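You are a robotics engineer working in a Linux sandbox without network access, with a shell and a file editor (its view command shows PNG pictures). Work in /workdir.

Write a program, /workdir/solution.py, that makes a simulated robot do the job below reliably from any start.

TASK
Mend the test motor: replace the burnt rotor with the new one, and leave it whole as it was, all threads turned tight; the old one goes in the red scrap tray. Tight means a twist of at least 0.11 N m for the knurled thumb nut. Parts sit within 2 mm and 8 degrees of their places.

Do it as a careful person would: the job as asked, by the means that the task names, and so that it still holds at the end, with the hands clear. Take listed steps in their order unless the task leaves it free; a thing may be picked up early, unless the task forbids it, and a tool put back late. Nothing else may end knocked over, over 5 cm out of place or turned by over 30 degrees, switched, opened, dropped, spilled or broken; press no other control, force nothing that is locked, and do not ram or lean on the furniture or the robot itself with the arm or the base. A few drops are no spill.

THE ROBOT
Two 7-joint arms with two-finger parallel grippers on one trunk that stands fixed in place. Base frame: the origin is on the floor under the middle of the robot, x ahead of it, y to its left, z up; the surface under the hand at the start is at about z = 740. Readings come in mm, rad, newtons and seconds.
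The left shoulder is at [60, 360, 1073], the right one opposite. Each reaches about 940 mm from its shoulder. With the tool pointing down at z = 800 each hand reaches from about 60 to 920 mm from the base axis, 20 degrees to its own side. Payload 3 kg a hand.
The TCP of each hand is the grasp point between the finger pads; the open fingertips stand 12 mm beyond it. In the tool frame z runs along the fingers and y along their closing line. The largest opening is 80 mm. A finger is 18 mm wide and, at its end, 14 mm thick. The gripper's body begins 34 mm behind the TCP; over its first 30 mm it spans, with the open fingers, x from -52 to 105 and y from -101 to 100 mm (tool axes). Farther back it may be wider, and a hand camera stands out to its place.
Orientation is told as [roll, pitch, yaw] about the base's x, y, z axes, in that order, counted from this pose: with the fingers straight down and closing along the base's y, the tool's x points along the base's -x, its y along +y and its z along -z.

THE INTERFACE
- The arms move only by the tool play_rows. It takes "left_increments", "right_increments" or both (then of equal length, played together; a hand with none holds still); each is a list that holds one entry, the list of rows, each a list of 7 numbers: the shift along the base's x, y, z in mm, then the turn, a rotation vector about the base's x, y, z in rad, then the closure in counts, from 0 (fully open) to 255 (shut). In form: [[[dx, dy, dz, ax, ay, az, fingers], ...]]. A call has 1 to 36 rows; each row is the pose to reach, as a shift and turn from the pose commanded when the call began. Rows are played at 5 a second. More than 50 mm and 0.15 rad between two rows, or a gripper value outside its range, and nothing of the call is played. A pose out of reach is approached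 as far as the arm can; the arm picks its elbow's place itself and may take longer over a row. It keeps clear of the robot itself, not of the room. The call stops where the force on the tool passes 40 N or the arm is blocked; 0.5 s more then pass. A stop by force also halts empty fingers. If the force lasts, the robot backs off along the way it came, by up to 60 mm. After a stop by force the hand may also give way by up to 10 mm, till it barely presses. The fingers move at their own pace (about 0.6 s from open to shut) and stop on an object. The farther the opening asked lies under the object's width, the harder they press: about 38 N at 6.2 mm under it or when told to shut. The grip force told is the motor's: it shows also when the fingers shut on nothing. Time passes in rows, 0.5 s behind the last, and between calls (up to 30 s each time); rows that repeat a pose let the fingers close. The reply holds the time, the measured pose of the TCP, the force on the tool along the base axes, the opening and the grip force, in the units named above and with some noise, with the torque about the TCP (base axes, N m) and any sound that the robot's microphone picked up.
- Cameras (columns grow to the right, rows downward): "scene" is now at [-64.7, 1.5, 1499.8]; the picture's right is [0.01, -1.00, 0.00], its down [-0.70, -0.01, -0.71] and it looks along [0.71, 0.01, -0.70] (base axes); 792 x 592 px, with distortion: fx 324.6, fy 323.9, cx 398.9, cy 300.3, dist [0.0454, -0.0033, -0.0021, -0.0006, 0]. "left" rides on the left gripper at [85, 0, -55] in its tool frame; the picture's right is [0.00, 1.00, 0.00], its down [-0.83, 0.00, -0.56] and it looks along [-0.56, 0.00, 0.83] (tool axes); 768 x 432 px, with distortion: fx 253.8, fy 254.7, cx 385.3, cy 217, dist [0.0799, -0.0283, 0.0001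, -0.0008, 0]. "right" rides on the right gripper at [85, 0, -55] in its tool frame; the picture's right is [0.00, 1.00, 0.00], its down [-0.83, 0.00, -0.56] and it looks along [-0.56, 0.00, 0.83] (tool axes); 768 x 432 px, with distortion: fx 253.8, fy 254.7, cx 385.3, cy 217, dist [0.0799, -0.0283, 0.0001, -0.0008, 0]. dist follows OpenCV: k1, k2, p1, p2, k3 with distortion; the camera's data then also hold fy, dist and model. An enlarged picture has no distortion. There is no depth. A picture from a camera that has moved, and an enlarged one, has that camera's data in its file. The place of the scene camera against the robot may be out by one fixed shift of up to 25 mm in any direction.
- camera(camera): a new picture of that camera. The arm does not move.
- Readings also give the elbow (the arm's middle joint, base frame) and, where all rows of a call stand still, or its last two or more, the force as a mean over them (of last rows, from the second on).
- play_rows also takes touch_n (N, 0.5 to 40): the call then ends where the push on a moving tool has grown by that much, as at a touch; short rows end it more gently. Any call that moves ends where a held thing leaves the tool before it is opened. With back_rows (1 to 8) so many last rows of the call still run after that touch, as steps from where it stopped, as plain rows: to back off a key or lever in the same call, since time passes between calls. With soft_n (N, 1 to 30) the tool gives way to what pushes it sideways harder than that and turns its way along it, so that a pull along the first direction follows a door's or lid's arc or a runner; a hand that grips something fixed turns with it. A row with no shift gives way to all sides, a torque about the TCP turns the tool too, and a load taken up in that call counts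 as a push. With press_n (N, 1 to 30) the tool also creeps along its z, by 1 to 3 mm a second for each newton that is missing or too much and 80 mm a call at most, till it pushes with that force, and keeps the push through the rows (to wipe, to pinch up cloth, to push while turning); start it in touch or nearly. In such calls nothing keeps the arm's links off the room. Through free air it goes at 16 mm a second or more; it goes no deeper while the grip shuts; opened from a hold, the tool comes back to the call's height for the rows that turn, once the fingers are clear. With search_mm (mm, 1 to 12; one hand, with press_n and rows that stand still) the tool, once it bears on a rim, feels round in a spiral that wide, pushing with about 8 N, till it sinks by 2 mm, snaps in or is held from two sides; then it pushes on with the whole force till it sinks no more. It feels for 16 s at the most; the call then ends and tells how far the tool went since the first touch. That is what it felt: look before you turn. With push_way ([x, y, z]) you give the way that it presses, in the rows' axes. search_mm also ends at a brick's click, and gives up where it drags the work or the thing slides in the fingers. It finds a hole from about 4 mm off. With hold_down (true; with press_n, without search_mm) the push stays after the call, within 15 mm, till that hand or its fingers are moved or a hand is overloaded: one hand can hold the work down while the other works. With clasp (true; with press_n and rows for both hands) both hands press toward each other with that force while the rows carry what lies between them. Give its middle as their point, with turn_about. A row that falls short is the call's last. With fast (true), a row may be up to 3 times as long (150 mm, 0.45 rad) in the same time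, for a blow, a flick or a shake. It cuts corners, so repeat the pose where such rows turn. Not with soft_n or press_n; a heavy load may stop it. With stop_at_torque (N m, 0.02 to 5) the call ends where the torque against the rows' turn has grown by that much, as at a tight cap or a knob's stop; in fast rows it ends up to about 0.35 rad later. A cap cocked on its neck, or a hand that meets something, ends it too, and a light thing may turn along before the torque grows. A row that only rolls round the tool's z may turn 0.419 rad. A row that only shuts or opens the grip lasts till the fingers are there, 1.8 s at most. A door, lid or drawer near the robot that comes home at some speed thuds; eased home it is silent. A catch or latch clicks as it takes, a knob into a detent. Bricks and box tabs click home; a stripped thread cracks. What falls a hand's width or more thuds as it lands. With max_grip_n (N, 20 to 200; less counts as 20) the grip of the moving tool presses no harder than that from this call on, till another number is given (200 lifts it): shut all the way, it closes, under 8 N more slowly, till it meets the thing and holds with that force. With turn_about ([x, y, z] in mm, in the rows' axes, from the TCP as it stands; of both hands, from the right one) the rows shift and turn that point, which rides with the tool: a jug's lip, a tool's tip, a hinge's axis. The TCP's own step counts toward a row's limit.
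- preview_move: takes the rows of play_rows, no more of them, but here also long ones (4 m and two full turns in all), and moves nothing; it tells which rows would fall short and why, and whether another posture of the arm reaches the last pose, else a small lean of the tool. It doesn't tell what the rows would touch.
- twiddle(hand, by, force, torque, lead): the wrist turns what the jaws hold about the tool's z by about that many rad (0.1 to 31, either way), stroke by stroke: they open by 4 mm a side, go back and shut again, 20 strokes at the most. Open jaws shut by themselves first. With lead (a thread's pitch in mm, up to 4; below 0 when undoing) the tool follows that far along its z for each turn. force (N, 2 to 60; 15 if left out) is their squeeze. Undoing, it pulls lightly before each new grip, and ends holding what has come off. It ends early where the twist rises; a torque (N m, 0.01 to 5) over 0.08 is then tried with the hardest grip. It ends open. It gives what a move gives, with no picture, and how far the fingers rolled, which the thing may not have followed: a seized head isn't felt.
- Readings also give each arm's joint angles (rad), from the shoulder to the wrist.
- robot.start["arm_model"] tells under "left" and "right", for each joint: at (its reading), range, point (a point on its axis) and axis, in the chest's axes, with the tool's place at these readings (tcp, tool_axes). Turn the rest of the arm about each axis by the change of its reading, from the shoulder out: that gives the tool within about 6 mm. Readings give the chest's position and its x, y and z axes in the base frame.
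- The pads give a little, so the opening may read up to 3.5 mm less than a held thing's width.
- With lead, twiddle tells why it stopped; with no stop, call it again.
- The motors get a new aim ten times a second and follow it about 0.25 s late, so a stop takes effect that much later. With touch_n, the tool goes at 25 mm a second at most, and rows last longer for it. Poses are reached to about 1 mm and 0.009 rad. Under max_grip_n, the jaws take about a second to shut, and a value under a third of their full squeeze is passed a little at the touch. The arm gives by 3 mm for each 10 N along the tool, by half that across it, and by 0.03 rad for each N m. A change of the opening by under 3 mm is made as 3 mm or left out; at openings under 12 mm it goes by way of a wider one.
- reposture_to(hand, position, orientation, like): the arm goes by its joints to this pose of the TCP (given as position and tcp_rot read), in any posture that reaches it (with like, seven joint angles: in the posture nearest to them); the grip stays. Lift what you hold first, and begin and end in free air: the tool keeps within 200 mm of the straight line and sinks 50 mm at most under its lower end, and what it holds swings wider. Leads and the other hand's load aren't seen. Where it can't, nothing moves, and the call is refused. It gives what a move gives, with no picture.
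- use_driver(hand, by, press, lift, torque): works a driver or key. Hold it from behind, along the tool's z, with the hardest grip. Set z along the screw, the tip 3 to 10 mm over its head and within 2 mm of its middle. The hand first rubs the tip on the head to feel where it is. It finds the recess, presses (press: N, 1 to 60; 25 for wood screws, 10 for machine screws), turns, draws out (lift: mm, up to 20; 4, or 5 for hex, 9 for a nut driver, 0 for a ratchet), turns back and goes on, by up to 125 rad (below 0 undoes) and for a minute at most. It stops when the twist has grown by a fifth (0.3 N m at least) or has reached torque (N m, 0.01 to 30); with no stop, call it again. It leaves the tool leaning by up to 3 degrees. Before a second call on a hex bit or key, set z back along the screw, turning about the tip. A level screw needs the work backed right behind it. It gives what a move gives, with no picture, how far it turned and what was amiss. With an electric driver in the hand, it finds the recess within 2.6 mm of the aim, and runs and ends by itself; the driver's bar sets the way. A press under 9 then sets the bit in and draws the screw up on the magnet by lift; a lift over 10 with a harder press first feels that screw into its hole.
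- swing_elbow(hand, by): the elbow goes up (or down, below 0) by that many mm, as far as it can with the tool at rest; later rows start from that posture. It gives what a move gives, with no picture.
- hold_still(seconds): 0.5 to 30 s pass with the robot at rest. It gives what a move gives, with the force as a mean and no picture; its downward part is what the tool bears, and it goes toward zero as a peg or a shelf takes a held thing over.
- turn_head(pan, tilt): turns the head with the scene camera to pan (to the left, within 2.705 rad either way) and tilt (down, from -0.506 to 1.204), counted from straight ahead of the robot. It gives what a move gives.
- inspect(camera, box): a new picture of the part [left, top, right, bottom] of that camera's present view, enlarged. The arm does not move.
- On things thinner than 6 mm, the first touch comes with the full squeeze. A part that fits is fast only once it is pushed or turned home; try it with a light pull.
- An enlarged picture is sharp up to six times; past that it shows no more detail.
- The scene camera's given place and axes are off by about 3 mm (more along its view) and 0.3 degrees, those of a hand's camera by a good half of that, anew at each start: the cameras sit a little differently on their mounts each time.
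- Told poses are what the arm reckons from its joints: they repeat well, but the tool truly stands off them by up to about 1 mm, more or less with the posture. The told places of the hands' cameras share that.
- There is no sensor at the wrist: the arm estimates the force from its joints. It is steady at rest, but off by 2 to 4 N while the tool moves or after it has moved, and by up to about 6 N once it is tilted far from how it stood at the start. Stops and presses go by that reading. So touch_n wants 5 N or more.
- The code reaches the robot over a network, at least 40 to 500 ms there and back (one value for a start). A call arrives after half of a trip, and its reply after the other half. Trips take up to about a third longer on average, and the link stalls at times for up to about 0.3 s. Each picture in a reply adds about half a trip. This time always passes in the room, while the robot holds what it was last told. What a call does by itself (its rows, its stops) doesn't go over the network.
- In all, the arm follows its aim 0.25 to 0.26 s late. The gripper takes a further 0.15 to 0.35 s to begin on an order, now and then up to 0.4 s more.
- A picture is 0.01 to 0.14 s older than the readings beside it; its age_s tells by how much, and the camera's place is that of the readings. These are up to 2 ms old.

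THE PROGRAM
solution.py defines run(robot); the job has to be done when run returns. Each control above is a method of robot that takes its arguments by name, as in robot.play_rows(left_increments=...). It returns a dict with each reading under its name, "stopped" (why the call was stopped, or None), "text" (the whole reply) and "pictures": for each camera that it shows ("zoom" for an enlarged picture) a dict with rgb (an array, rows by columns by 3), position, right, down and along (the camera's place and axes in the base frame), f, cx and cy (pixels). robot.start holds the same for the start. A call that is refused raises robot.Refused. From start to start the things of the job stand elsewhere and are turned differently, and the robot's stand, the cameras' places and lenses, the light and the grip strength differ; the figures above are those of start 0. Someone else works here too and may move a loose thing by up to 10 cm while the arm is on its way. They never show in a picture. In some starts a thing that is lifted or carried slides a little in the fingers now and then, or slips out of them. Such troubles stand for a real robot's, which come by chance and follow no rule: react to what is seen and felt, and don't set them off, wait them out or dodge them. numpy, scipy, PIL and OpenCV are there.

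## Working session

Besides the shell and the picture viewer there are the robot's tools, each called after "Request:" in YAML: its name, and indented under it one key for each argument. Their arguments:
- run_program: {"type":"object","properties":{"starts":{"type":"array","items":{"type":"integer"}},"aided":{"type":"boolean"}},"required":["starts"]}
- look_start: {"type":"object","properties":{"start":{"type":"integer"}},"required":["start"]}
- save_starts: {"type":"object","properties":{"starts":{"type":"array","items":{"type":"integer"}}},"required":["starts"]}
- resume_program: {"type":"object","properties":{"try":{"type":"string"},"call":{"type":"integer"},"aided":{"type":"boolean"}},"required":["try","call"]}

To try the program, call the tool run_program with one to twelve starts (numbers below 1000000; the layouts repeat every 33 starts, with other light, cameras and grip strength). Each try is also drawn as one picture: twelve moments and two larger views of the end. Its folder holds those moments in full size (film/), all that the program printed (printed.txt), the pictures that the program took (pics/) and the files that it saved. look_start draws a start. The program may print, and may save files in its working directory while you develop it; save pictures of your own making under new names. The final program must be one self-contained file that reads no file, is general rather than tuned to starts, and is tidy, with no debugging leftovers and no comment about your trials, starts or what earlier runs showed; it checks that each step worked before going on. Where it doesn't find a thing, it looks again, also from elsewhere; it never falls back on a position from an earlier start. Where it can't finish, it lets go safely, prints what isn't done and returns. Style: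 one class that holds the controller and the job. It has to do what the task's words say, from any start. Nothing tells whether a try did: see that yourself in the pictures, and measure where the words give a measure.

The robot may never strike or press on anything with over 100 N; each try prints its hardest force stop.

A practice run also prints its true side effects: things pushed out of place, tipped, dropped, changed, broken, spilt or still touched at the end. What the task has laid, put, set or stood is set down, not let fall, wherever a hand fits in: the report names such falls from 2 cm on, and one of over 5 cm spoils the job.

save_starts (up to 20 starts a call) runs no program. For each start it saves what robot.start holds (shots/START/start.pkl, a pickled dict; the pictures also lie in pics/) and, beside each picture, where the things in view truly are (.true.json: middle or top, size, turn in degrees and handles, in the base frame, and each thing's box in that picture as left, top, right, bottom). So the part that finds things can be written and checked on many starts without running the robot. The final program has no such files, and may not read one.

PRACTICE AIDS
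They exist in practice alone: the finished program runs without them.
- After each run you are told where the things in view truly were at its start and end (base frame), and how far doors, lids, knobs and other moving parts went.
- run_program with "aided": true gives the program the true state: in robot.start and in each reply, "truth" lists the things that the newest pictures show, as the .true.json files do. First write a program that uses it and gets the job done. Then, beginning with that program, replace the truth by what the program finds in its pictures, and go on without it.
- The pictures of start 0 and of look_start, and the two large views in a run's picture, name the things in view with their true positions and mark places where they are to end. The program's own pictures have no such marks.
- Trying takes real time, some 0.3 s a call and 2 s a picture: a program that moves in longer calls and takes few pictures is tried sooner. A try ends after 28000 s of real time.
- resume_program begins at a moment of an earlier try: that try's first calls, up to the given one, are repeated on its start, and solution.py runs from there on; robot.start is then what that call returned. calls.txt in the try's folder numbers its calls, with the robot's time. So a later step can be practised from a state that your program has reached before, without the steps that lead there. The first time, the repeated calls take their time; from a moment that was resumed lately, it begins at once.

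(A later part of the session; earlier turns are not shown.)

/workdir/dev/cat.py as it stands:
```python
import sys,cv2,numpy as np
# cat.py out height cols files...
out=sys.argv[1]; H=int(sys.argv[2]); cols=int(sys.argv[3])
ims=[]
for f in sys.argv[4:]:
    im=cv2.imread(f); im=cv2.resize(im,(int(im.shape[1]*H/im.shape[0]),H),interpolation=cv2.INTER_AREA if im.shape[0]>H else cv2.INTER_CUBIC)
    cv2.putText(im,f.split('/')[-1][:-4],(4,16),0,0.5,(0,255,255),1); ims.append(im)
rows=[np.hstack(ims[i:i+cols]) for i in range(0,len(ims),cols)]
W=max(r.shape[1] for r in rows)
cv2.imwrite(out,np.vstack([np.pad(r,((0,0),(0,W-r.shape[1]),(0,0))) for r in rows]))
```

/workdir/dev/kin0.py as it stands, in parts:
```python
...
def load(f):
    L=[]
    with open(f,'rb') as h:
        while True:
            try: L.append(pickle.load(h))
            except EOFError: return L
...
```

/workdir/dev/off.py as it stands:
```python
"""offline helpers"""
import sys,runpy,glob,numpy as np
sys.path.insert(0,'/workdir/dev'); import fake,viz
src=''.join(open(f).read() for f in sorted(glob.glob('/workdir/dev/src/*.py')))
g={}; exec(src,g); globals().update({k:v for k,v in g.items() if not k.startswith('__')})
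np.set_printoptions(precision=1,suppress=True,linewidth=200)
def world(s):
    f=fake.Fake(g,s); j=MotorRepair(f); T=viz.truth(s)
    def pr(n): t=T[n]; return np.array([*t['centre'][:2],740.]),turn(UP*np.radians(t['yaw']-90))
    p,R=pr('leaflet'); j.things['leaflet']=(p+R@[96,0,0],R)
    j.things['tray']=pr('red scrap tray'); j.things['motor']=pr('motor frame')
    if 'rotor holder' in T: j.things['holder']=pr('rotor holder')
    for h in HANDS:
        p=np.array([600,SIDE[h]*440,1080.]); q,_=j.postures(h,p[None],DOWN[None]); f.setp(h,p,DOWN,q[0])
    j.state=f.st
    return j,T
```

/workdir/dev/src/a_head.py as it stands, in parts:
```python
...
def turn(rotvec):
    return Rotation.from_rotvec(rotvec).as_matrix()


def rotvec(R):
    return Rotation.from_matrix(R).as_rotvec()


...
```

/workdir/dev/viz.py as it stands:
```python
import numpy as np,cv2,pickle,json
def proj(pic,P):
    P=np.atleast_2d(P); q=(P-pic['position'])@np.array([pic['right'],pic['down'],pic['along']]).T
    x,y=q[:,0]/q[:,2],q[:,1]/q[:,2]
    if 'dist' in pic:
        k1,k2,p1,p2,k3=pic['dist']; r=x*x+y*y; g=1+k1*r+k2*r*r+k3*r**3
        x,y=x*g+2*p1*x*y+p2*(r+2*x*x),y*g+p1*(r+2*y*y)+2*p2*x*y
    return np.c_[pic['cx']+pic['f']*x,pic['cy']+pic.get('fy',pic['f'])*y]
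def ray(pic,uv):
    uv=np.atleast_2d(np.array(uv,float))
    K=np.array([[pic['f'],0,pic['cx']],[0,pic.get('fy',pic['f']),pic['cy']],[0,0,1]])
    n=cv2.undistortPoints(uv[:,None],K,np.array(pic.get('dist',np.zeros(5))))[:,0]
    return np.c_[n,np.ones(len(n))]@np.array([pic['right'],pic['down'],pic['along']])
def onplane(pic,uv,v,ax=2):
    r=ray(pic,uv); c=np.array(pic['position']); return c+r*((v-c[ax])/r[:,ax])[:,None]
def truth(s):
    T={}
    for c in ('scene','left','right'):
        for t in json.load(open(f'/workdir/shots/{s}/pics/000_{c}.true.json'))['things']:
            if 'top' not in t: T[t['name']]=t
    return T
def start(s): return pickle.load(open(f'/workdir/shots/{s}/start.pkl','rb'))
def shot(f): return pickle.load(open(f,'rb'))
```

Request:
resume_program:
  try: "009_start0"
  call: 69
  aided: true

```text
start 0: the program ran to its end; ended at 287 s after 78 calls; force stops 0; side effects: none; picture: runs/010_start0/film.png
truly, at the start (base frame, mm): motor frame middle [720.0, -120.0, 798.0], turned 90.0 degrees; field stator middle [720.0, -120.0, 793.0], turned 90.0 degrees; new rotor middle [621.0, -62.0, 754.0], turned 28.0 degrees; bearing bridge middle [720.0, -120.0, 827.0], turned 90.0 degrees; knurled thumb nut middle [720.0, -153.0, 848.0], turned 90.0 degrees; knurled thumb nut middle [720.0, -87.0, 848.0], turned 90.0 degrees; burnt rotor middle [720.0, -120.0, 798.0], turned 90.0 degrees; red scrap tray top [720.0, 105.0, 743.0], turned 90.0 degrees; rotor holder middle [720.0, -300.0, 748.0], turned 90.0 degrees; leaflet middle [474.0, -123.0, 873.0], turned 91.0 degrees; red scrap tray middle [720.0, 105.0, 760.0], turned 90.0 degrees
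truly, at the end (base frame, mm): motor frame middle [720.0, -120.0, 798.0], turned 90.0 degrees; field stator middle [719.0, -119.0, 793.0], turned 89.0 degrees; new rotor middle [621.0, -62.0, 754.0], turned 28.0 degrees; bearing bridge middle [790.0, -399.0, 757.0], turned 90.0 degrees; knurled thumb nut middle [801.0, -228.0, 746.0], turned 100.0 degrees; knurled thumb nut middle [767.0, -209.0, 746.0], turned -161.0 degrees; burnt rotor middle [719.0, 110.0, 758.0], turned -179.0 degrees; red scrap tray top [720.0, 105.0, 743.0], turned 90.0 degrees; leaflet middle [474.0, -123.0, 873.0], turned 91.0 degrees; rotor holder middle [720.0, -300.0, 748.0], turned 90.0 degrees; red scrap tray middle [720.0, 105.0, 760.0], turned 90.0 degrees
'field stator', [719.0, -119.0, 793.0], 89.0, 0), ('burnt rotor', [720.0, -120.0, 798.0], 89.0, 0)]
  252.9 play_ l [719.8, -118.5, 842.3] [0.002, -0.784, -1.575] F [-1.0, -1.2, 0.5] w 26.0 0.1 q 0.159 -1.723 
  253.9 play_ l [719.9, -117.6, 836.0] [0.003, -0.79, -1.565] F [-0.9, -0.4, -0.3] w 26.0 0.1 q 0.168 -1.737 
  255.2 play_ l [720.0, -117.4, 836.1] [0.003, -0.792, -1.565] F [-1.2, -0.3, 0.3] w 13.0 37.6 q 0.168 -1.737 
  258.9 play_ l [720.6, -117.3, 951.5] [0.003, -0.791, -1.565] F [-0.5, -1.0, -0.9] w 13.0 37.6 q 0.112 -1.609 
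   truth [('motor frame', [720.0, -120.0, 798.0], 90.0, 0), ('field stator', [719.0, -119.0, 793.0], 89.0, 0), ('burnt rotor', [721.0, -120.0, 914.0], 89.0, 1)]
  264.4 play_ l [720.0, 121.3, 839.6] [-0.274, 0.752, 1.188] F [-2.0, -2.9, -2.7] w 13.0 38.6 q -0.161 0.693 
  265.5 play_ l [719.5, 143.6, 829.4] [-0.01, 0.787, 1.564] F [-1.0, 0.2, -1.6] w 13.0 37.8 q -0.185 0.927 
  267.8 play_ l [720.0, 146.1, 767.8] [0.0, 0.787, 1.579] F [-0.6, 0.8, -1.3] w 13.0 38.0 q -0.152 0.871 
  268.9 play_ l [719.7, 146.1, 766.4] [0.0, 0.783, 1.569] F [-2.4, 1.4, 0.7] w 13.0 38.4 q -0.152 0.869 ["stopped in row 2 (left hand): the force on the tool changed by as much as was asked; the commanded pose now lies on the row's line, as far along as th"]
   truth [('burnt rotor', [720.0, 109.0, 763.0], 177.0, 90), ('red scrap tray', [720.0, 105.0, 760.0], 90.0, 0)]
  270.5 play_ l [719.8, 145.2, 766.2] [0.0, 0.784, 1.578] F [-1.4, -0.1, 0.0] w 30.0 0.1 q -0.15 0.873 
  271.5 play_ l [719.7, 146.1, 835.9] [0.004, 0.782, 1.574] F [-1.6, 0.2, -1.3] w 30.0 0.0 q -0.173 0.951 
   truth [('burnt rotor', [719.0, 110.0, 758.0], -179.0, 90), ('red scrap tray', [720.0, 105.0, 760.0], 90.0, 0)]
  276.1 play_ l [600.1, 429.5, 1080.2] [0.0, 0.004, 0.002] F [0.0, 2.3, -1.0] w 30.0 0.0 q -0.428 -0.122 
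  277.1 swing l [600.1, 429.4, 1080.2] [0.0, 0.004, 0.004] F [-0.1, 2.6, -0.5] w 30.0 0.0 q -0.428 -0.119 ['left hand out of reach, approached as far as the arm can: row 1']
  279.4 play_ r [719.9, -118.7, 881.6] [0.003, 0.0, 1.569] F [0.0, 0.8, 0.6] w 39.9 0.1 q -0.155 -1.293 
  281.0 play_ r [720.0, -177.6, 916.7] [0.002, 0.0, 1.571] F [0.0, 1.3, 0.5] w 39.9 0.2 q -0.199 -1.384 
  285.1 play_ r [670.4, -117.3, 955.3] [-0.003, -0.002, 0.002] F [0.5, 1.3, 1.1] w 39.9 0.2 q -0.464 0.218 
  286.4 swing r [670.5, -117.3, 955.7] [-0.003, -0.003, 0.002] F [-0.9, 1.4, 0.3] w 39.9 0.0 q -0.168 0.325 ['right hand out of reach, approached as far as the arm can: row 1']
```

```bash
cd /workdir; cut -c1-220 runs/010_start0/printed.txt | head -60; cd runs/010_start0; python ../../dev/cat.py /tmp/m.png 330 3 a0.png a1.png a2.png a3.png b0.png b1.png c0.png c1.png c2.png c3.png d0.png d1.png
```

```text
  202.4 play_ l [719.8, -118.1, 880.9] [-0.002, -0.78, -1.572] F [-0.6, 0.8, 0.0] w 26.0 0.1 q 0.394 -1.58 
  203.7 swing l [719.7, -117.8, 881.1] [-0.002, -0.782, -1.571] F [-0.7, -1.9, -0.2] w 26.0 0.0 q 0.138 -1.682 ['left hand out of reach, approached as far as the arm can: row 1']
  207.5 play_ r [729.8, -260.2, 899.7] [-0.003, -0.304, 1.571] F [0.9, 0.6, -0.5] w 39.9 0.1 q -0.065 -1.772 
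   truth [('motor frame', [720.0, -120.0, 798.0], 90.0, 0), ('field stator', [719.0, -119.0, 793.0], 90.0, 0), ('burnt rotor', [720.0, -120.0, 798.0], 90.0, 0)]
  209.2 play_ l [719.8, -117.8, 842.0] [-0.002, -0.791, -1.572] F [-0.2, -0.5, 0.8] w 26.0 0.1 q 0.164 -1.73 
  210.2 play_ l [720.8, -117.2, 836.3] [0.011, -0.789, -1.573] F [-0.4, -1.7, 0.2] w 26.0 0.1 q 0.168 -1.738 
  211.5 play_ l [719.5, -118.2, 835.7] [0.011, -0.789, -1.571] F [0.2, -1.9, -0.2] w 13.0 38.2 q 0.169 -1.738 
  213.3 play_ l [720.0, -118.8, 858.7] [0.011, -0.789, -1.573] F [-1.4, -0.4, -2.2] w 13.0 38.5 q 0.166 -1.712 
   truth [('motor frame', [720.0, -120.0, 798.0], 90.0, 0), ('field stator', [720.0, -119.0, 793.0], 90.0, 0), ('burnt rotor', [721.0, -120.0, 821.0], 90.0, 0)]
  214.9 play_ l [720.1, -117.8, 858.0] [-0.002, -0.78, -1.571] F [-0.5, -0.8, -2.9] w 13.0 37.9 q 0.157 -1.698 
  215.9 play_ l [720.3, -117.3, 852.7] [-0.004, -0.789, -1.571] F [-0.5, -1.0, -1.4] w 13.0 37.7 q 0.166 -1.712 
  217.2 play_ l [720.3, -117.4, 852.8] [-0.002, -0.787, -1.571] F [-0.5, -0.7, -0.5] w 26.0 0.0 q 0.166 -1.712 
  218.4 play_ l [719.9, -118.7, 876.4] [-0.004, -0.787, -1.571] F [-2.1, -0.6, 0.0] w 26.0 0.0 q 0.162 -1.684 
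   truth [('motor frame', [720.0, -120.0, 798.0], 90.0, 0), ('field stator', [720.0, -119.0, 793.0], 90.0, 0), ('burnt rotor', [720.0, -120.0, 798.0], 90.0, 1)]
  220.3 play_ l [719.7, -118.4, 841.8] [-0.002, -0.787, -1.564] F [0.1, -0.6, -0.7] w 26.0 0.0 q 0.18 -1.717 
  221.4 play_ l [719.8, -117.1, 836.5] [-0.004, -0.778, -1.573] F [1.3, -0.6, 0.6] w 26.0 0.1 q 0.175 -1.716 
  222.6 play_ l [720.8, -117.1, 836.5] [-0.002, -0.778, -1.573] F [0.8, -0.1, -0.6] w 13.0 38.1 q 0.173 -1.714 
  224.3 play_ l [719.8, -117.7, 858.0] [-0.001, -0.777, -1.572] F [0.0, -1.1, -1.1] w 13.0 37.1 q 0.136 -1.703 
   truth [('motor frame', [720.0, -120.0, 798.0], 90.0, 0), ('field stator', [719.0, -120.0, 793.0], 90.0, 0), ('burnt rotor', [720.0, -120.0, 820.0], 89.0, 1)]
  225.3 play_ l [721.4, -117.6, 859.1] [0.005, -0.791, -1.569] F [-2.0, 1.1, -0.2] w 13.0 38.8 q 0.147 -1.717 
  226.6 play_ l [721.6, -117.8, 851.8] [0.005, -0.791, -1.578] F [0.4, -0.4, -0.9] w 13.0 38.1 q 0.148 -1.724 
  227.8 play_ l [721.7, -117.9, 852.0] [0.005, -0.782, -1.578] F [-0.4, -0.3, 1.5] w 26.0 0.0 q 0.143 -1.716 
  229.1 play_ l [720.0, -118.4, 876.9] [-0.007, -0.79, -1.567] F [-0.3, -0.2, -0.8] w 26.0 0.0 q 0.147 -1.691 
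   truth [('motor frame', [720.0, -120.0, 798.0], 90.0, 0), ('field stator', [721.0, -121.0, 793.0], 90.0, 0), ('burnt rotor', [720.0, -120.0, 798.0], 89.0, 0)]
  231.0 play_ l [720.4, -117.8, 841.9] [0.004, -0.782, -1.578] F [-1.1, -0.1, 0.2] w 26.0 0.0 q 0.157 -1.724 
  232.1 play_ l [719.5, -117.6, 835.9] [0.004, -0.782, -1.569] F [-1.7, 0.6, 0.7] w 26.0 0.0 q 0.161 -1.73 
  233.5 play_ l [719.0, -118.1, 836.1] [-0.005, -0.787, -1.564] F [-0.9, -0.4, -0.8] w 13.0 38.3 q 0.166 -1.73 
  235.2 play_ l [719.5, -118.3, 857.4] [-0.003, -0.787, -1.564] F [-1.2, -0.1, -2.0] w 13.0 38.0 q 0.162 -1.707 
   truth [('motor frame', [720.0, -120.0, 798.0], 90.0, 0), ('field stator', [721.0, -120.0, 793.0], 90.0, 0), ('burnt rotor', [720.0, -120.0, 820.0], 89.0, 0)]
  236.4 play_ l [720.1, -118.4, 858.3] [-0.003, -0.787, -1.564] F [-1.5, 0.2, -1.7] w 13.0 37.4 q 0.161 -1.703 
  237.4 play_ l [719.3, -119.8, 853.2] [0.007, -0.785, -1.578] F [-0.5, -0.6, -1.9] w 13.0 37.8 q 0.164 -1.714 
  238.7 play_ l [719.3, -119.9, 853.5] [0.007, -0.785, -1.578] F [-0.6, -0.2, -0.6] w 26.0 0.0 q 0.164 -1.714 
  239.9 play_ l [720.1, -117.8, 876.3] [-0.002, -0.785, -1.571] F [-0.4, -0.4, -0.6] w 26.0 0.1 q 0.161 -1.686 
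   truth [('motor frame', [720.0, -120.0, 798.0], 90.0, 0), ('field stator', [721.0, -121.0, 793.0], 90.0, 0), ('burnt rotor', [720.0, -120.0, 798.0], 88.0, 0)]
  241.8 play_ l [720.0, -117.6, 841.1] [-0.002, -0.787, -1.571] F [-0.1, 0.1, 0.3] w 26.0 0.1 q 0.176 -1.721 
  242.8 play_ l [719.9, -118.5, 836.3] [-0.002, -0.787, -1.571] F [1.6, -1.0, 0.1] w 26.0 0.1 q 0.178 -1.723 
  244.1 play_ l [720.0, -118.5, 836.4] [-0.002, -0.787, -1.571] F [1.5, -1.0, 0.3] w 13.0 38.1 q 0.178 -1.723 
  245.7 play_ l [720.6, -118.7, 859.2] [-0.002, -0.785, -1.571] F [-0.1, -0.9, -0.7] w 13.0 38.3 q 0.14 -1.709 
   truth [('motor frame', [720.0, -120.0, 798.0], 90.0, 0), ('field stator', [721.0, -121.0, 793.0], 90.0, 0), ('burnt rotor', [721.0, -120.0, 821.0], 88.0, 0)]
  246.8 play_ l [718.7, -117.0, 857.9] [0.0, -0.787, -1.573] F [0.4, -1.2, -2.1] w 13.0 38.0 q 0.145 -1.721 
  248.5 play_ l [718.6, -116.8, 844.8] [0.002, -0.782, -1.566] F [0.5, -0.9, 0.5] w 13.0 38.7 q 0.148 -1.728 
  249.5 play_ l [718.7, -116.6, 844.5] [0.002, -0.782, -1.566] F [0.0, 0.1, 1.0] w 26.0 0.1 q 0.148 -1.728 
  251.0 play_ l [720.1, -117.2, 876.0] [0.002, -0.782, -1.574] F [-0.6, -1.2, 0.4] w 26.0 0.1 q 0.141 -1.691 
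   truth [('motor frame', [720.0, -120.0, 798.0], 90.0, 0), ('field stator', [719.0, -119.0, 793.0], 89.0, 0), ('burnt rotor', [720.0, -120.0, 798.0], 89.0, 0)]
  252.9 play_ l [719.8, -118.5, 842.3] [0.002, -0.784, -1.575] F [-1.0, -1.2, 0.5] w 26.0 0.1 q 0.159 -1.723 
  253.9 play_ l [719.9, -117.6, 836.0] [0.003, -0.79, -1.565] F [-0.9, -0.4, -0.3] w 26.0 0.1 q 0.168 -1.737 
  255.2 play_ l [720.0, -117.4, 836.1] [0.003, -0.792, -1.565] F [-1.2, -0.3, 0.3] w 13.0 37.6 q 0.168 -1.737 
  258.9 play_ l [720.6, -117.3, 951.5] [0.003, -0.791, -1.565] F [-0.5, -1.0, -0.9] w 13.0 37.6 q 0.112 -1.609 
   truth [('motor frame', [720.0, -120.0, 798.0], 90.0, 0), ('field stator', [719.0, -119.0, 793.0], 89.0, 0), ('burnt rotor', [721.0, -120.0, 914.0], 89.0, 1)]
  264.4 play_ l [720.0, 121.3, 839.6] [-0.274, 0.752, 1.188] F [-2.0, -2.9, -2.7] w 13.0 38.6 q -0.161 0.693 
  265.5 play_ l [719.5, 143.6, 829.4] [-0.01, 0.787, 1.564] F [-1.0, 0.2, -1.6] w 13.0 37.8 q -0.185 0.927 
  267.8 play_ l [720.0, 146.1, 767.8] [0.0, 0.787, 1.579] F [-0.6, 0.8, -1.3] w 13.0 38.0 q -0.152 0.871 
  268.9 play_ l [719.7, 146.1, 766.4] [0.0, 0.783, 1.569] F [-2.4, 1.4, 0.7] w 13.0 38.4 q -0.152 0.869 ["stopped in row 2 (left hand): the force on the tool changed by as much as was asked; the commanded pose now lies o
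   truth [('burnt rotor', [720.0, 109.0, 763.0], 177.0, 90), ('red scrap tray', [720.0, 105.0, 760.0], 90.0, 0)]
  270.5 play_ l [719.8, 145.2, 766.2] [0.0, 0.784, 1.578] F [-1.4, -0.1, 0.0] w 30.0 0.1 q -0.15 0.873 
  271.5 play_ l [719.7, 146.1, 835.9] [0.004, 0.782, 1.574] F [-1.6, 0.2, -1.3] w 30.0 0.0 q -0.173 0.951 
   truth [('burnt rotor', [719.0, 110.0, 758.0], -179.0, 90), ('red scrap tray', [720.0, 105.0, 760.0], 90.0, 0)]
  276.1 play_ l [600.1, 429.5, 1080.2] [0.0, 0.004, 0.002] F [0.0, 2.3, -1.0] w 30.0 0.0 q -0.428 -0.122 
  277.1 swing l [600.1, 429.4, 1080.2] [0.0, 0.004, 0.004] F [-0.1, 2.6, -0.5] w 30.0 0.0 q -0.428 -0.119 ['left hand out of reach, approached as far as the arm can: row 1']
  279.4 play_ r [719.9, -118.7, 881.6] [0.003, 0.0, 1.569] F [0.0, 0.8, 0.6] w 39.9 0.1 q -0.155 -1.293 
```

View /tmp/m.png

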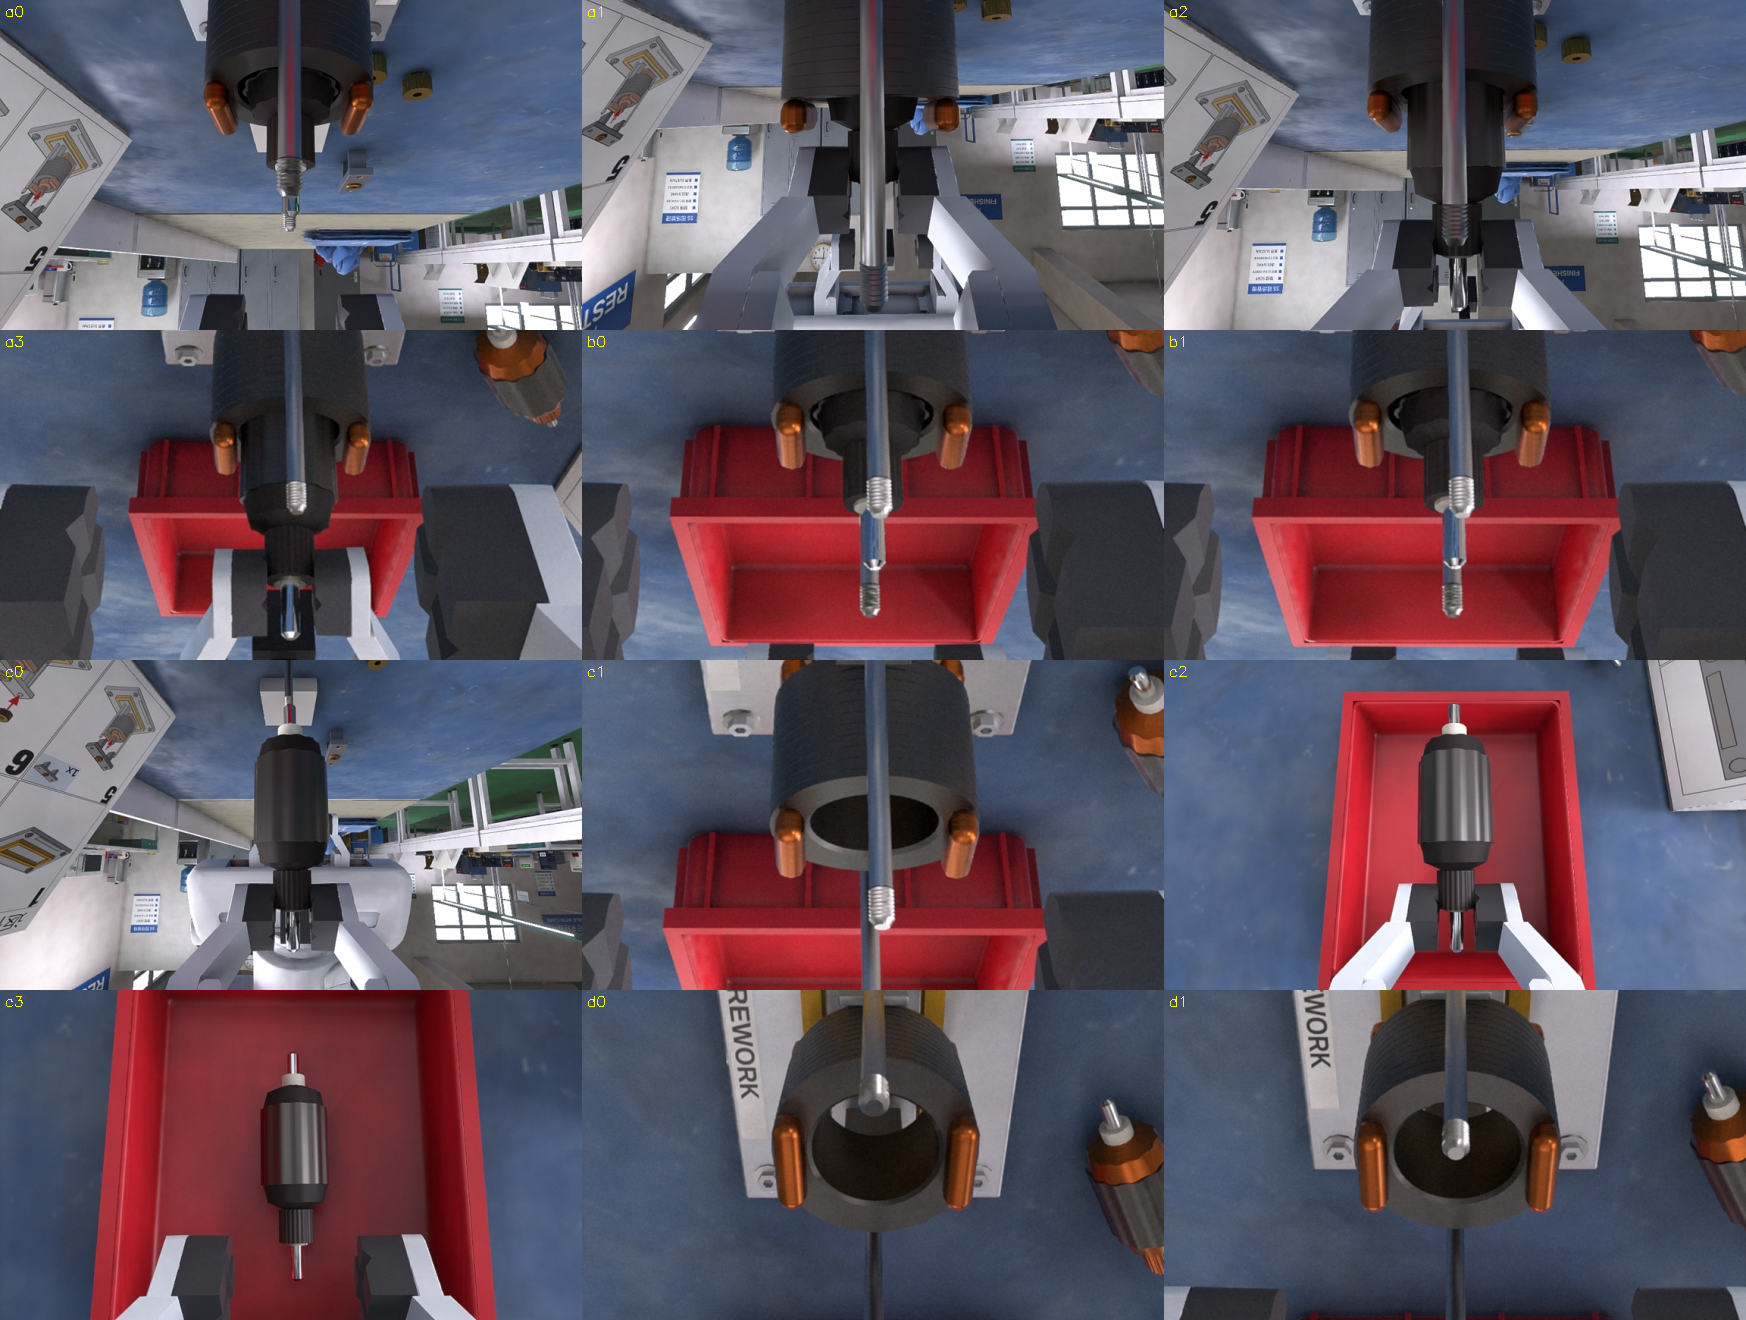

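```bash
cd /workdir/runs; ls 005_start0 006_start0 007_start0 008_start0 | grep png | tr '\n' ' '; python ../dev/cat.py /tmp/m.png 330 3 009_start0/{n0,n1,m0,e0,e2,e3,e5}.png 010_start0/d2.png $(ls 006_start0/*.png | grep -v film | head -4); tail -2 010_start0/calls.txt
```

```text
a0.png a1.png a2.png a3.png a4.png a5.png a6.png a7.png a8.png film.png b0.png b1.png b2.png b3.png b4.png film.png p0.png p1.png p2.png p3.png p4.png p5.png p6.png p7.png q0.png q1.png q2.png q3.png q4.png q5.png q6.png q7.png c0.png c1.png c2.png c3.png c4.png c5.png c6.png c7.png c8.png c9.png d0.png d1.png d2.png d3.png film.png e0.png e1.png e2.png e3.png e4.png film.png n0.png n1.png 146 286.4 s swing_elbow
147 286.5 s inspect
```

View /tmp/m.png

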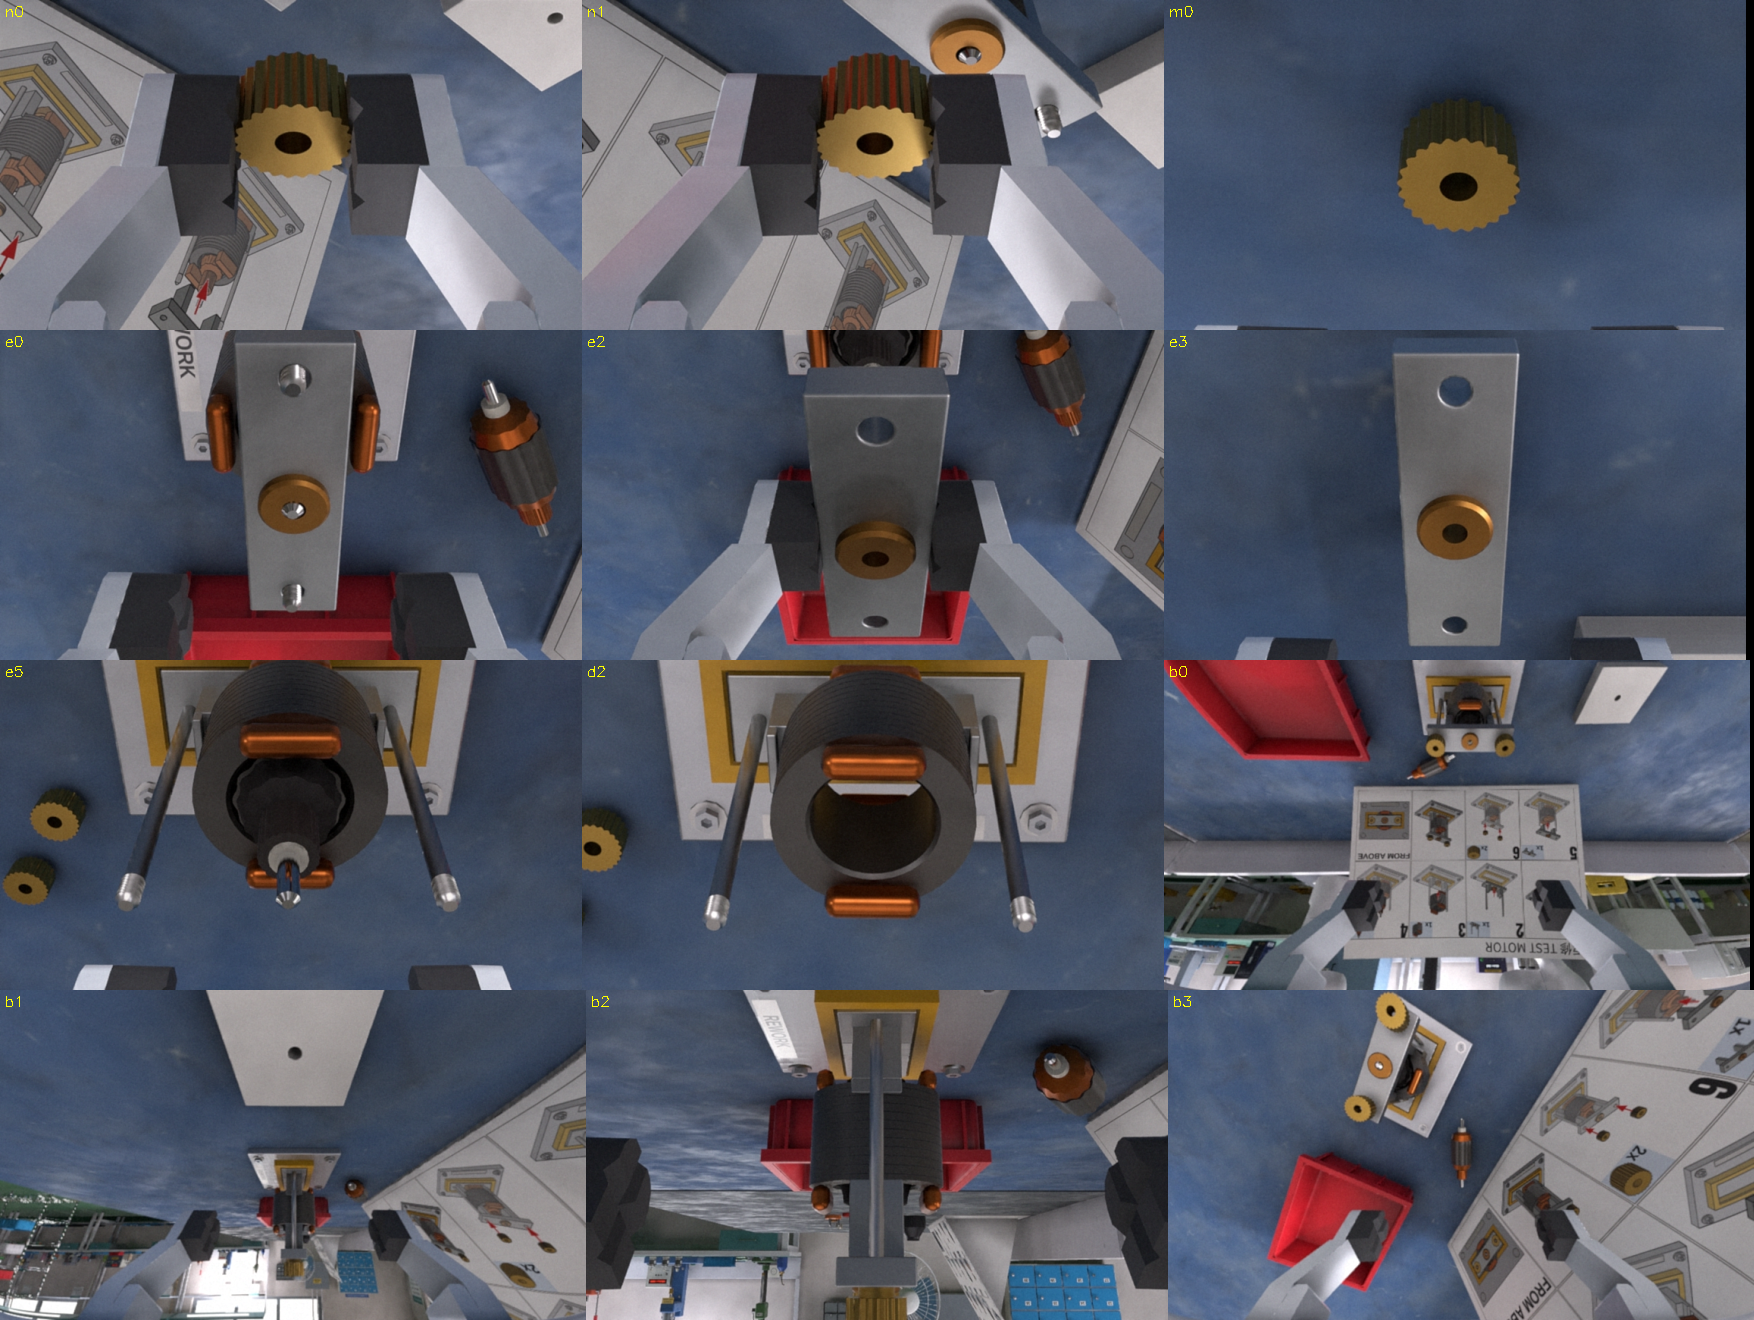

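```bash
cd /workdir; grep -n "" runs/009_start0/printed.txt | sed -n 1,45p | cut -c1-230; python - <<'EOF'
import sys; sys.path.insert(0,'/workdir/dev')
from viz import *
np.set_printoptions(precision=2,suppress=True)
s=shot('/workdir/runs/009_start0/m0.pkl'); print(onplane(s['pic'],[[(1458-1164)*435/330,187*435/330]],753))
s=shot('/workdir/runs/009_start0/e3.pkl'); print(onplane(s['pic'],np.array([[1454-1164,392-330],[1454-1164,624-330]])*435/330,772))
s=shot('/workdir/runs/009_start0/e5.pkl'); print(onplane(s['pic'],np.array([[54,822-660],[25,888-660]])*435/330,753),onplane(s['pic'],np.array([[127,903-660],[449,903-660]])*435/330,847))
s=shot('/workdir/runs/009_start0/e0.pkl'); print(onplane(s['pic'],np.array([[489,382-330],[544,535-330]])*435/330,754.5))
EOF
```

```text
1:  2.2 play_ l [599.7, 430.2, 1080.3] [-0.002, 0.0, -0.004] F [0.1, 0.4, 0.2] w 80.0 0.1 q -0.19 -0.133 
2:  4.6 play_ r [719.7, -152.5, 883.2] [0.002, 0.0, 1.091] F [-0.3, 0.0, 0.3] w 26.7 0.1 q 0.185 -0.702 
3:  6.7 play_ r [720.0, -152.6, 883.9] [0.0, 0.002, -1.517] F [0.8, 0.3, 0.7] w 26.7 0.0 q -0.276 1.691 
4:  7.5 play_ r [719.9, -153.3, 871.3] [0.002, -0.007, -1.504] F [-0.1, 0.4, 0.9] w 26.7 0.0 q -0.274 1.682 
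5:  8.4 play_ r [719.9, -152.8, 870.6] [0.002, 0.002, -1.513] F [-0.3, 0.1, -0.3] w 26.7 0.0 q -0.271 1.684 
6:  9.3 play_ r [720.0, -152.8, 870.8] [0.002, 0.002, -1.511] F [-0.2, 0.2, -0.3] w 26.7 0.1 q -0.271 1.684 
7:  10.3 play_ r [720.2, -153.0, 859.2] [-0.007, 0.004, -1.513] F [0.2, 0.4, 0.1] w 26.7 0.1 q -0.264 1.679 
8:  17.4 play_ r [720.7, -153.8, 860.2] [-0.007, 0.005, -1.52] F [0.7, 0.0, 0.9] w 26.0 0.1 q -0.262 1.688 
9:  24.6 play_ r [719.9, -154.1, 860.3] [-0.005, 0.002, -1.524] F [0.2, 0.0, 0.0] w 26.0 0.1 q -0.262 1.693 
10:  31.9 play_ r [720.3, -153.4, 861.6] [-0.004, -0.002, -1.522] F [0.9, -0.2, 0.0] w 25.8 0.2 q -0.262 1.696 
11:  39.0 play_ r [721.0, -153.8, 862.0] [-0.007, 0.002, -1.522] F [-0.4, 0.2, -0.4] w 25.8 0.1 q -0.257 1.695 
12:  46.4 play_ r [720.1, -153.4, 863.5] [-0.005, 0.005, -1.522] F [1.2, 0.5, 0.8] w 25.8 0.0 q -0.255 1.695 
13:  53.6 play_ r [720.1, -153.2, 863.5] [-0.003, 0.004, -1.516] F [1.1, 0.4, 0.7] w 25.8 0.2 q -0.253 1.691 
14:  60.7 play_ r [720.3, -154.5, 864.5] [-0.002, 0.002, -1.52] F [0.6, -0.4, 0.9] w 25.8 0.1 q -0.255 1.693 
15:  71.3 twidd r [721.2, -153.2, 869.4] [-0.005, -0.005, -2.382] F [0.0, 0.4, -0.4] w 16.8 26.2 q 0.71 -3.259 ['fingers rolled: -5.411', 'strokes: 2', 'stopped: it has come off its thread and is still held']
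16:   truth [('motor frame', [720.0, -120.0, 798.0], 90.0, 0), ('knurled thumb nut', [720.0, -152.0, 858.0], -36.0, 0), ('knurled thumb nut', [720.0, -87.0, 848.0], 90.0, 0)]
17:  72.4 play_ r [720.7, -153.5, 888.9] [-0.005, -0.005, -2.381] F [0.4, 0.0, -0.3] w 16.8 25.8 q 0.728 -3.267 
18:  77.8 play_ r [777.5, -207.7, 889.8] [0.002, 0.0, 1.115] F [0.3, 0.8, 0.2] w 16.8 26.5 q 0.218 -0.813 
19:  80.8 play_ r [800.4, -230.0, 775.5] [-0.002, -0.002, 0.002] F [-0.6, 0.7, 0.6] w 16.8 26.5 q 0.014 0.182 
20:  83.2 play_ r [801.0, -229.8, 757.7] [-0.002, -0.001, 0.002] F [1.0, 0.6, 1.2] w 16.8 26.1 q 0.012 0.182 ["stopped in row 8 (right hand): the force on the tool changed by as much as was asked; the commanded pose now lies on th
21:  84.2 play_ r [801.0, -229.8, 757.7] [-0.002, -0.002, 0.002] F [1.0, 0.7, 1.5] w 29.8 0.0 q 0.012 0.182 
22:  85.3 play_ r [800.5, -229.8, 797.7] [-0.002, -0.002, 0.002] F [0.4, 0.8, -0.5] w 29.8 0.2 q 0.014 0.182 
23:  88.8 play_ r [719.8, -87.0, 883.8] [-0.002, 0.002, 1.174] F [1.1, 0.3, 0.9] w 26.9 0.0 q 0.253 -0.665 
24:  89.7 swing r [719.9, -87.2, 883.6] [0.0, 0.002, 1.173] F [1.1, 0.3, 0.8] w 26.9 0.0 q 0.253 -0.665 ['right hand out of reach, approached as far as the arm can: row 1']
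25:  91.8 play_ r [720.3, -87.1, 883.8] [0.0, 0.0, -1.433] F [1.0, 1.3, 1.4] w 26.9 0.1 q -0.213 1.73 
26:  92.7 play_ r [720.1, -86.4, 871.1] [0.002, 0.0, -1.419] F [0.3, 0.9, 0.8] w 26.9 0.0 q -0.206 1.714 
27:  93.5 play_ r [720.1, -87.9, 871.0] [0.002, 0.0, -1.419] F [0.6, 0.8, 0.9] w 26.9 0.1 q -0.206 1.714 
28:  94.3 play_ r [719.0, -86.6, 871.1] [0.002, 0.0, -1.428] F [1.1, 1.0, 1.5] w 26.9 0.1 q -0.208 1.723 
29:  95.2 play_ r [720.4, -87.0, 871.1] [-0.009, 0.002, -1.419] F [0.4, 0.6, 1.0] w 26.9 0.0 q -0.204 1.712 
30:  96.4 play_ r [720.2, -87.1, 858.9] [0.002, 0.0, -1.419] F [0.9, 1.6, 0.9] w 26.9 0.0 q -0.202 1.712 
31:  103.5 play_ r [720.7, -87.2, 860.1] [0.005, 0.0, -1.435] F [0.6, 0.1, -0.2] w 25.8 0.1 q -0.223 1.717 
32:  110.7 play_ r [720.0, -86.5, 860.4] [0.005, -0.004, -1.428] F [0.2, 0.4, 0.5] w 25.8 0.1 q -0.215 1.721 
33:  118.1 play_ r [720.2, -87.6, 860.9] [0.002, 0.002, -1.431] F [0.5, 0.2, 0.7] w 25.8 0.0 q -0.223 1.712 
34:  125.3 play_ r [720.3, -87.9, 861.7] [0.003, 0.002, -1.428] F [-0.1, 0.5, 0.1] w 25.8 0.1 q -0.209 1.716 
35:  132.6 play_ r [720.0, -86.6, 862.3] [0.002, -0.003, -1.431] F [-0.1, 0.4, -0.1] w 25.8 0.1 q -0.202 1.73 
36:  139.9 play_ r [719.8, -86.4, 863.2] [0.002, 0.0, -1.431] F [1.5, 1.1, 0.1] w 25.8 0.0 q -0.218 1.719 
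37:  147.1 play_ r [720.0, -87.0, 863.9] [0.004, 0.0, -1.429] F [0.7, 0.2, 0.4] w 25.8 0.1 q -0.204 1.724 
38:  157.7 twidd r [720.0, -87.4, 868.9] [0.007, 0.004, -2.297] F [-0.2, 0.7, 0.6] w 16.8 26.6 q 0.728 -3.248 ['fingers rolled: -5.411', 'strokes: 2', 'stopped: it has come off its thread and is still held']
39:   truth [('motor frame', [720.0, -120.0, 798.0], 90.0, 0), ('knurled thumb nut', [801.0, -228.0, 746.0], 100.0, 0), ('knurled thumb nut', [719.0, -87.0, 858.0], -33.0, 1)]
40:  158.7 play_ r [720.4, -87.8, 888.6] [0.005, 0.001, -2.299] F [-0.1, 1.1, 0.7] w 16.8 26.6 q 0.744 -3.259 
41:  163.5 play_ r [771.5, -217.6, 888.8] [0.003, -0.001, 1.435] F [0.2, 0.8, 0.0] w 9.9 0.0 q 0.29 -1.112 ['heard: thud', 'stopped in row 20 (right hand): the held thing left the tool; the commanded pose is now the measured one']
42:  164.5 swing r [771.5, -217.7, 888.8] [0.003, -0.001, 1.435] F [0.1, 1.2, 0.2] w 9.9 0.0 q 0.291 -1.112 ['right hand out of reach, approached as far as the arm can: row 1']
43:  166.7 play_ r [771.8, -217.7, 866.9] [0.005, -0.001, 1.435] F [0.0, 0.9, 0.6] w 9.9 0.0 q 0.283 -1.108 
44:  167.9 play_ r [771.8, -217.8, 867.0] [0.005, -0.001, 1.435] F [0.0, 0.9, 0.6] w 29.8 0.1 q 0.283 -1.108 
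45:  169.0 play_ r [771.1, -217.9, 906.6] [0.005, -0.003, 1.435] F [0.8, 0.3, 0.2] w 29.8 0.1 q 0.295 -1.115 
[[ 801.51 -229.46  753.  ]]
[[ 790.16 -433.13  772.  ]
 [ 790.09 -367.62  772.  ]]
[[ 767.4  -210.07  753.  ]
 [ 800.84 -229.48  753.  ]] [[ 719.67 -153.39  847.  ]
 [ 719.67  -87.84  847.  ]]
[[ 642.61 -103.7   754.5 ]
 [ 598.53  -19.95  754.5 ]]
```

```bash
cd /workdir; cat > /tmp/t.py <<'EOF'
import sys; sys.path.insert(0,'/workdir/dev')
from off import *
import pickle
np.set_printoptions(precision=2)
fh=open('runs/010_start0/log.pkl','rb'); L=[]
while 1:
    try: L.append(pickle.load(fh))
    except EOFError: break
def pose(l,h): return np.array(l[h+'_position']), Rotation.from_euler('xyz',l[h+'_tcp_rot']).as_matrix()
aim=None
for c,k,l in L:
    if c=='play_rows' and 'left_increments' in k:
        r=np.array(k['left_increments'][0][-1])
        if aim is None: aim=pose(l,'left'); continue
        aim=(aim[0]+r[:3],turn(r[3:6])@aim[1]); p,R=pose(l,'left')
        print(len(k['left_increments'][0]),r[:3],'touch' if 'touch_n' in k else '',p-aim[0],rotvec(R@aim[1].T)*1000,l['stopped'])
    elif k.get('hand')=='left': print(c)
EOF
python /tmp/t.py
```

```text
swing_elbow
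4 [  0.   -0.4 -39.3]  [0.  0.7 0.4] [-5.6   1.42 -1.62] None
2 [ 0.2 -0.2 -5.5] touch [0.8 1.5 0.2] [-9.21 -6.36  3.94] None
1 [0. 0. 0.]  [-0.5  0.5 -0.4] [-9.2  -6.37  5.94] None
5 [ 0.  0. 22.]  [ 0.  -0.1  0.6] [-9.21 -6.36  3.94] None
1 [ 0.   0.8 -0.2]  [0.1 0.1 0.1] [-3.82 -4.91  2.37] None
2 [-0.1 -0.2 -5.5] touch [0.4 0.8 0.3] [-7.42 -2.07 -0.64] None
1 [0. 0. 0.]  [0.4 0.7 0.4] [-5.42 -3.49  0.78] None
3 [-0.3 -0.6 23.7]  [0.3 0.  0.3] [-7.02 -0.66 -2.26] None
4 [  0.1   0.7 -34.9]  [ 0.  -0.4  0.6] [-8.62  0.71  3.1 ] None
2 [ 0.3  0.4 -5.3] touch [-0.2  0.5  0.6] [-1.21  3.59 -1.91] None
1 [0. 0. 0.]  [0.8 0.5 0.6] [-1.22  2.16 -0.51] None
5 [ 0.  0. 22.]  [-0.2 -0.1  0.1] [-0.22  1.45  1.19] None
1 [ 1.5 -0.3  0.5]  [-0.1  0.3  0.7] [-5.83 -2.07  6.52] None
3 [-0.1 -0.4 -6.6] touch [ 0.2  0.5 -0. ] [-11.44  -5.55   2.86] None
1 [0. 0. 0.]  [0.3 0.4 0.2] [-2.44 -5.63  2.84] None
3 [-1.7 -0.1 24.5]  [ 0.3 -0.   0.6] [-7.02 -0.69  1.72] None
4 [  0.    0.4 -35.4]  [0.7 0.2 1. ] [-3.64 -3.54 -2.71] None
2 [-0.4 -0.2 -5.4] touch [0.2 0.6 0.4] [-0.22 -6.4   1.92] None
1 [0. 0. 0.]  [-0.3  0.1  0.6] [-5.25 -0.04  0.58] None
5 [ 0.  0. 22.]  [ 0.2 -0.1 -0.1] [-5.24 -1.46  1.99] None
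1 [ 0.5 -1.   1.1]  [ 0.3  0.8 -0.3] [-6.85  0.66  6.66] None
2 [-0.1 -0.9 -5.8] touch [-0.4  0.3  0.4] [-6.5  -4.26  4.37] None
1 [0. 0. 0.]  [-0.4  0.2  0.7] [-6.5  -4.26  4.37] None
3 [ 0.7  1.9 23. ]  [-0.3  0.4  0.5] [-6.07 -2.85  2.79] None
4 [ -0.1  -0.2 -34.8]  [-0.3  0.8  0.1] [-7.67 -1.44  1.17] None
2 [ 0.  -0.4 -4.6] touch [-0.4  0.3 -0.1] [-9.27 -0.04 -0.45] None
1 [0. 0. 0.]  [-0.3  0.3 -0. ] [-9.27 -0.04 -0.45] None
5 [ 0.  0. 22.]  [0.3 0.1 0.8] [-7.27 -0.04 -0.45] None
1 [-1.8  1.9 -0.7]  [ 0.2 -0.1  0.2] [-8.88 -0.04 -2.67] None
5 [  0.1   0.2 -13.4] touch [ 0.  -0.1  0.5] [-5.47 -1.49  3.54] None
1 [0. 0. 0.]  [0.1 0.1 0.2] [-5.47 -1.49  3.54] None
4 [ 1.3 -1.4 32. ]  [ 0.2  0.9 -0.3] [-2.08 -2.86  1.75] None
4 [ -0.1  -0.8 -34.5]  [0.  0.4 0.5] [-0.69 -4.28 -1.03] None
2 [ 0.2  0.5 -5.8] touch [-0.1  0.8 -0. ] [-5.25 -6.41  6.91] None
1 [0. 0. 0.]  [0.  1.  0.1] [-7.25 -6.42  6.91] None
15 [  0.   0. 115.]  [0.6 1.1 0.5] [-6.25 -6.42  6.91] None
21 [  -0.55  239.49 -111.39]  [ 0.55  0.21 -0.01] [ 3.43 -0.37 -4.03] None
2 [ -0.05  22.81 -10.61]  [ 0.1 -0.3  0.4] [ 4.69 -0.18 -6.11] None
7 [  0.5   1.4 -61.9]  [0.1 0.8 0.7] [ 3.04 -0.16  2.06] None
7 [  0.   -1.1 -13.3] touch [-0.2  1.9 12.6] [ 5.44 -0.2   0.26] stopped in row 2 (left hand): the force on the tool changed by as much as was asked; the commanded pose now lies on the row's line, as far along as the tool got
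1 [0. 0. 0.]  [-0.1  1.  12.4] [ 4.44 -0.17  9.26] None
2 [ 0.  0. 70.]  [-0.2  1.9 12.1] [6.44 2.65 2.44] None
17 [-119.7  283.9  244.1]  [-0.1  1.4 12.3] [ 0.16 -2.43  5.61] None
swing_elbow
```

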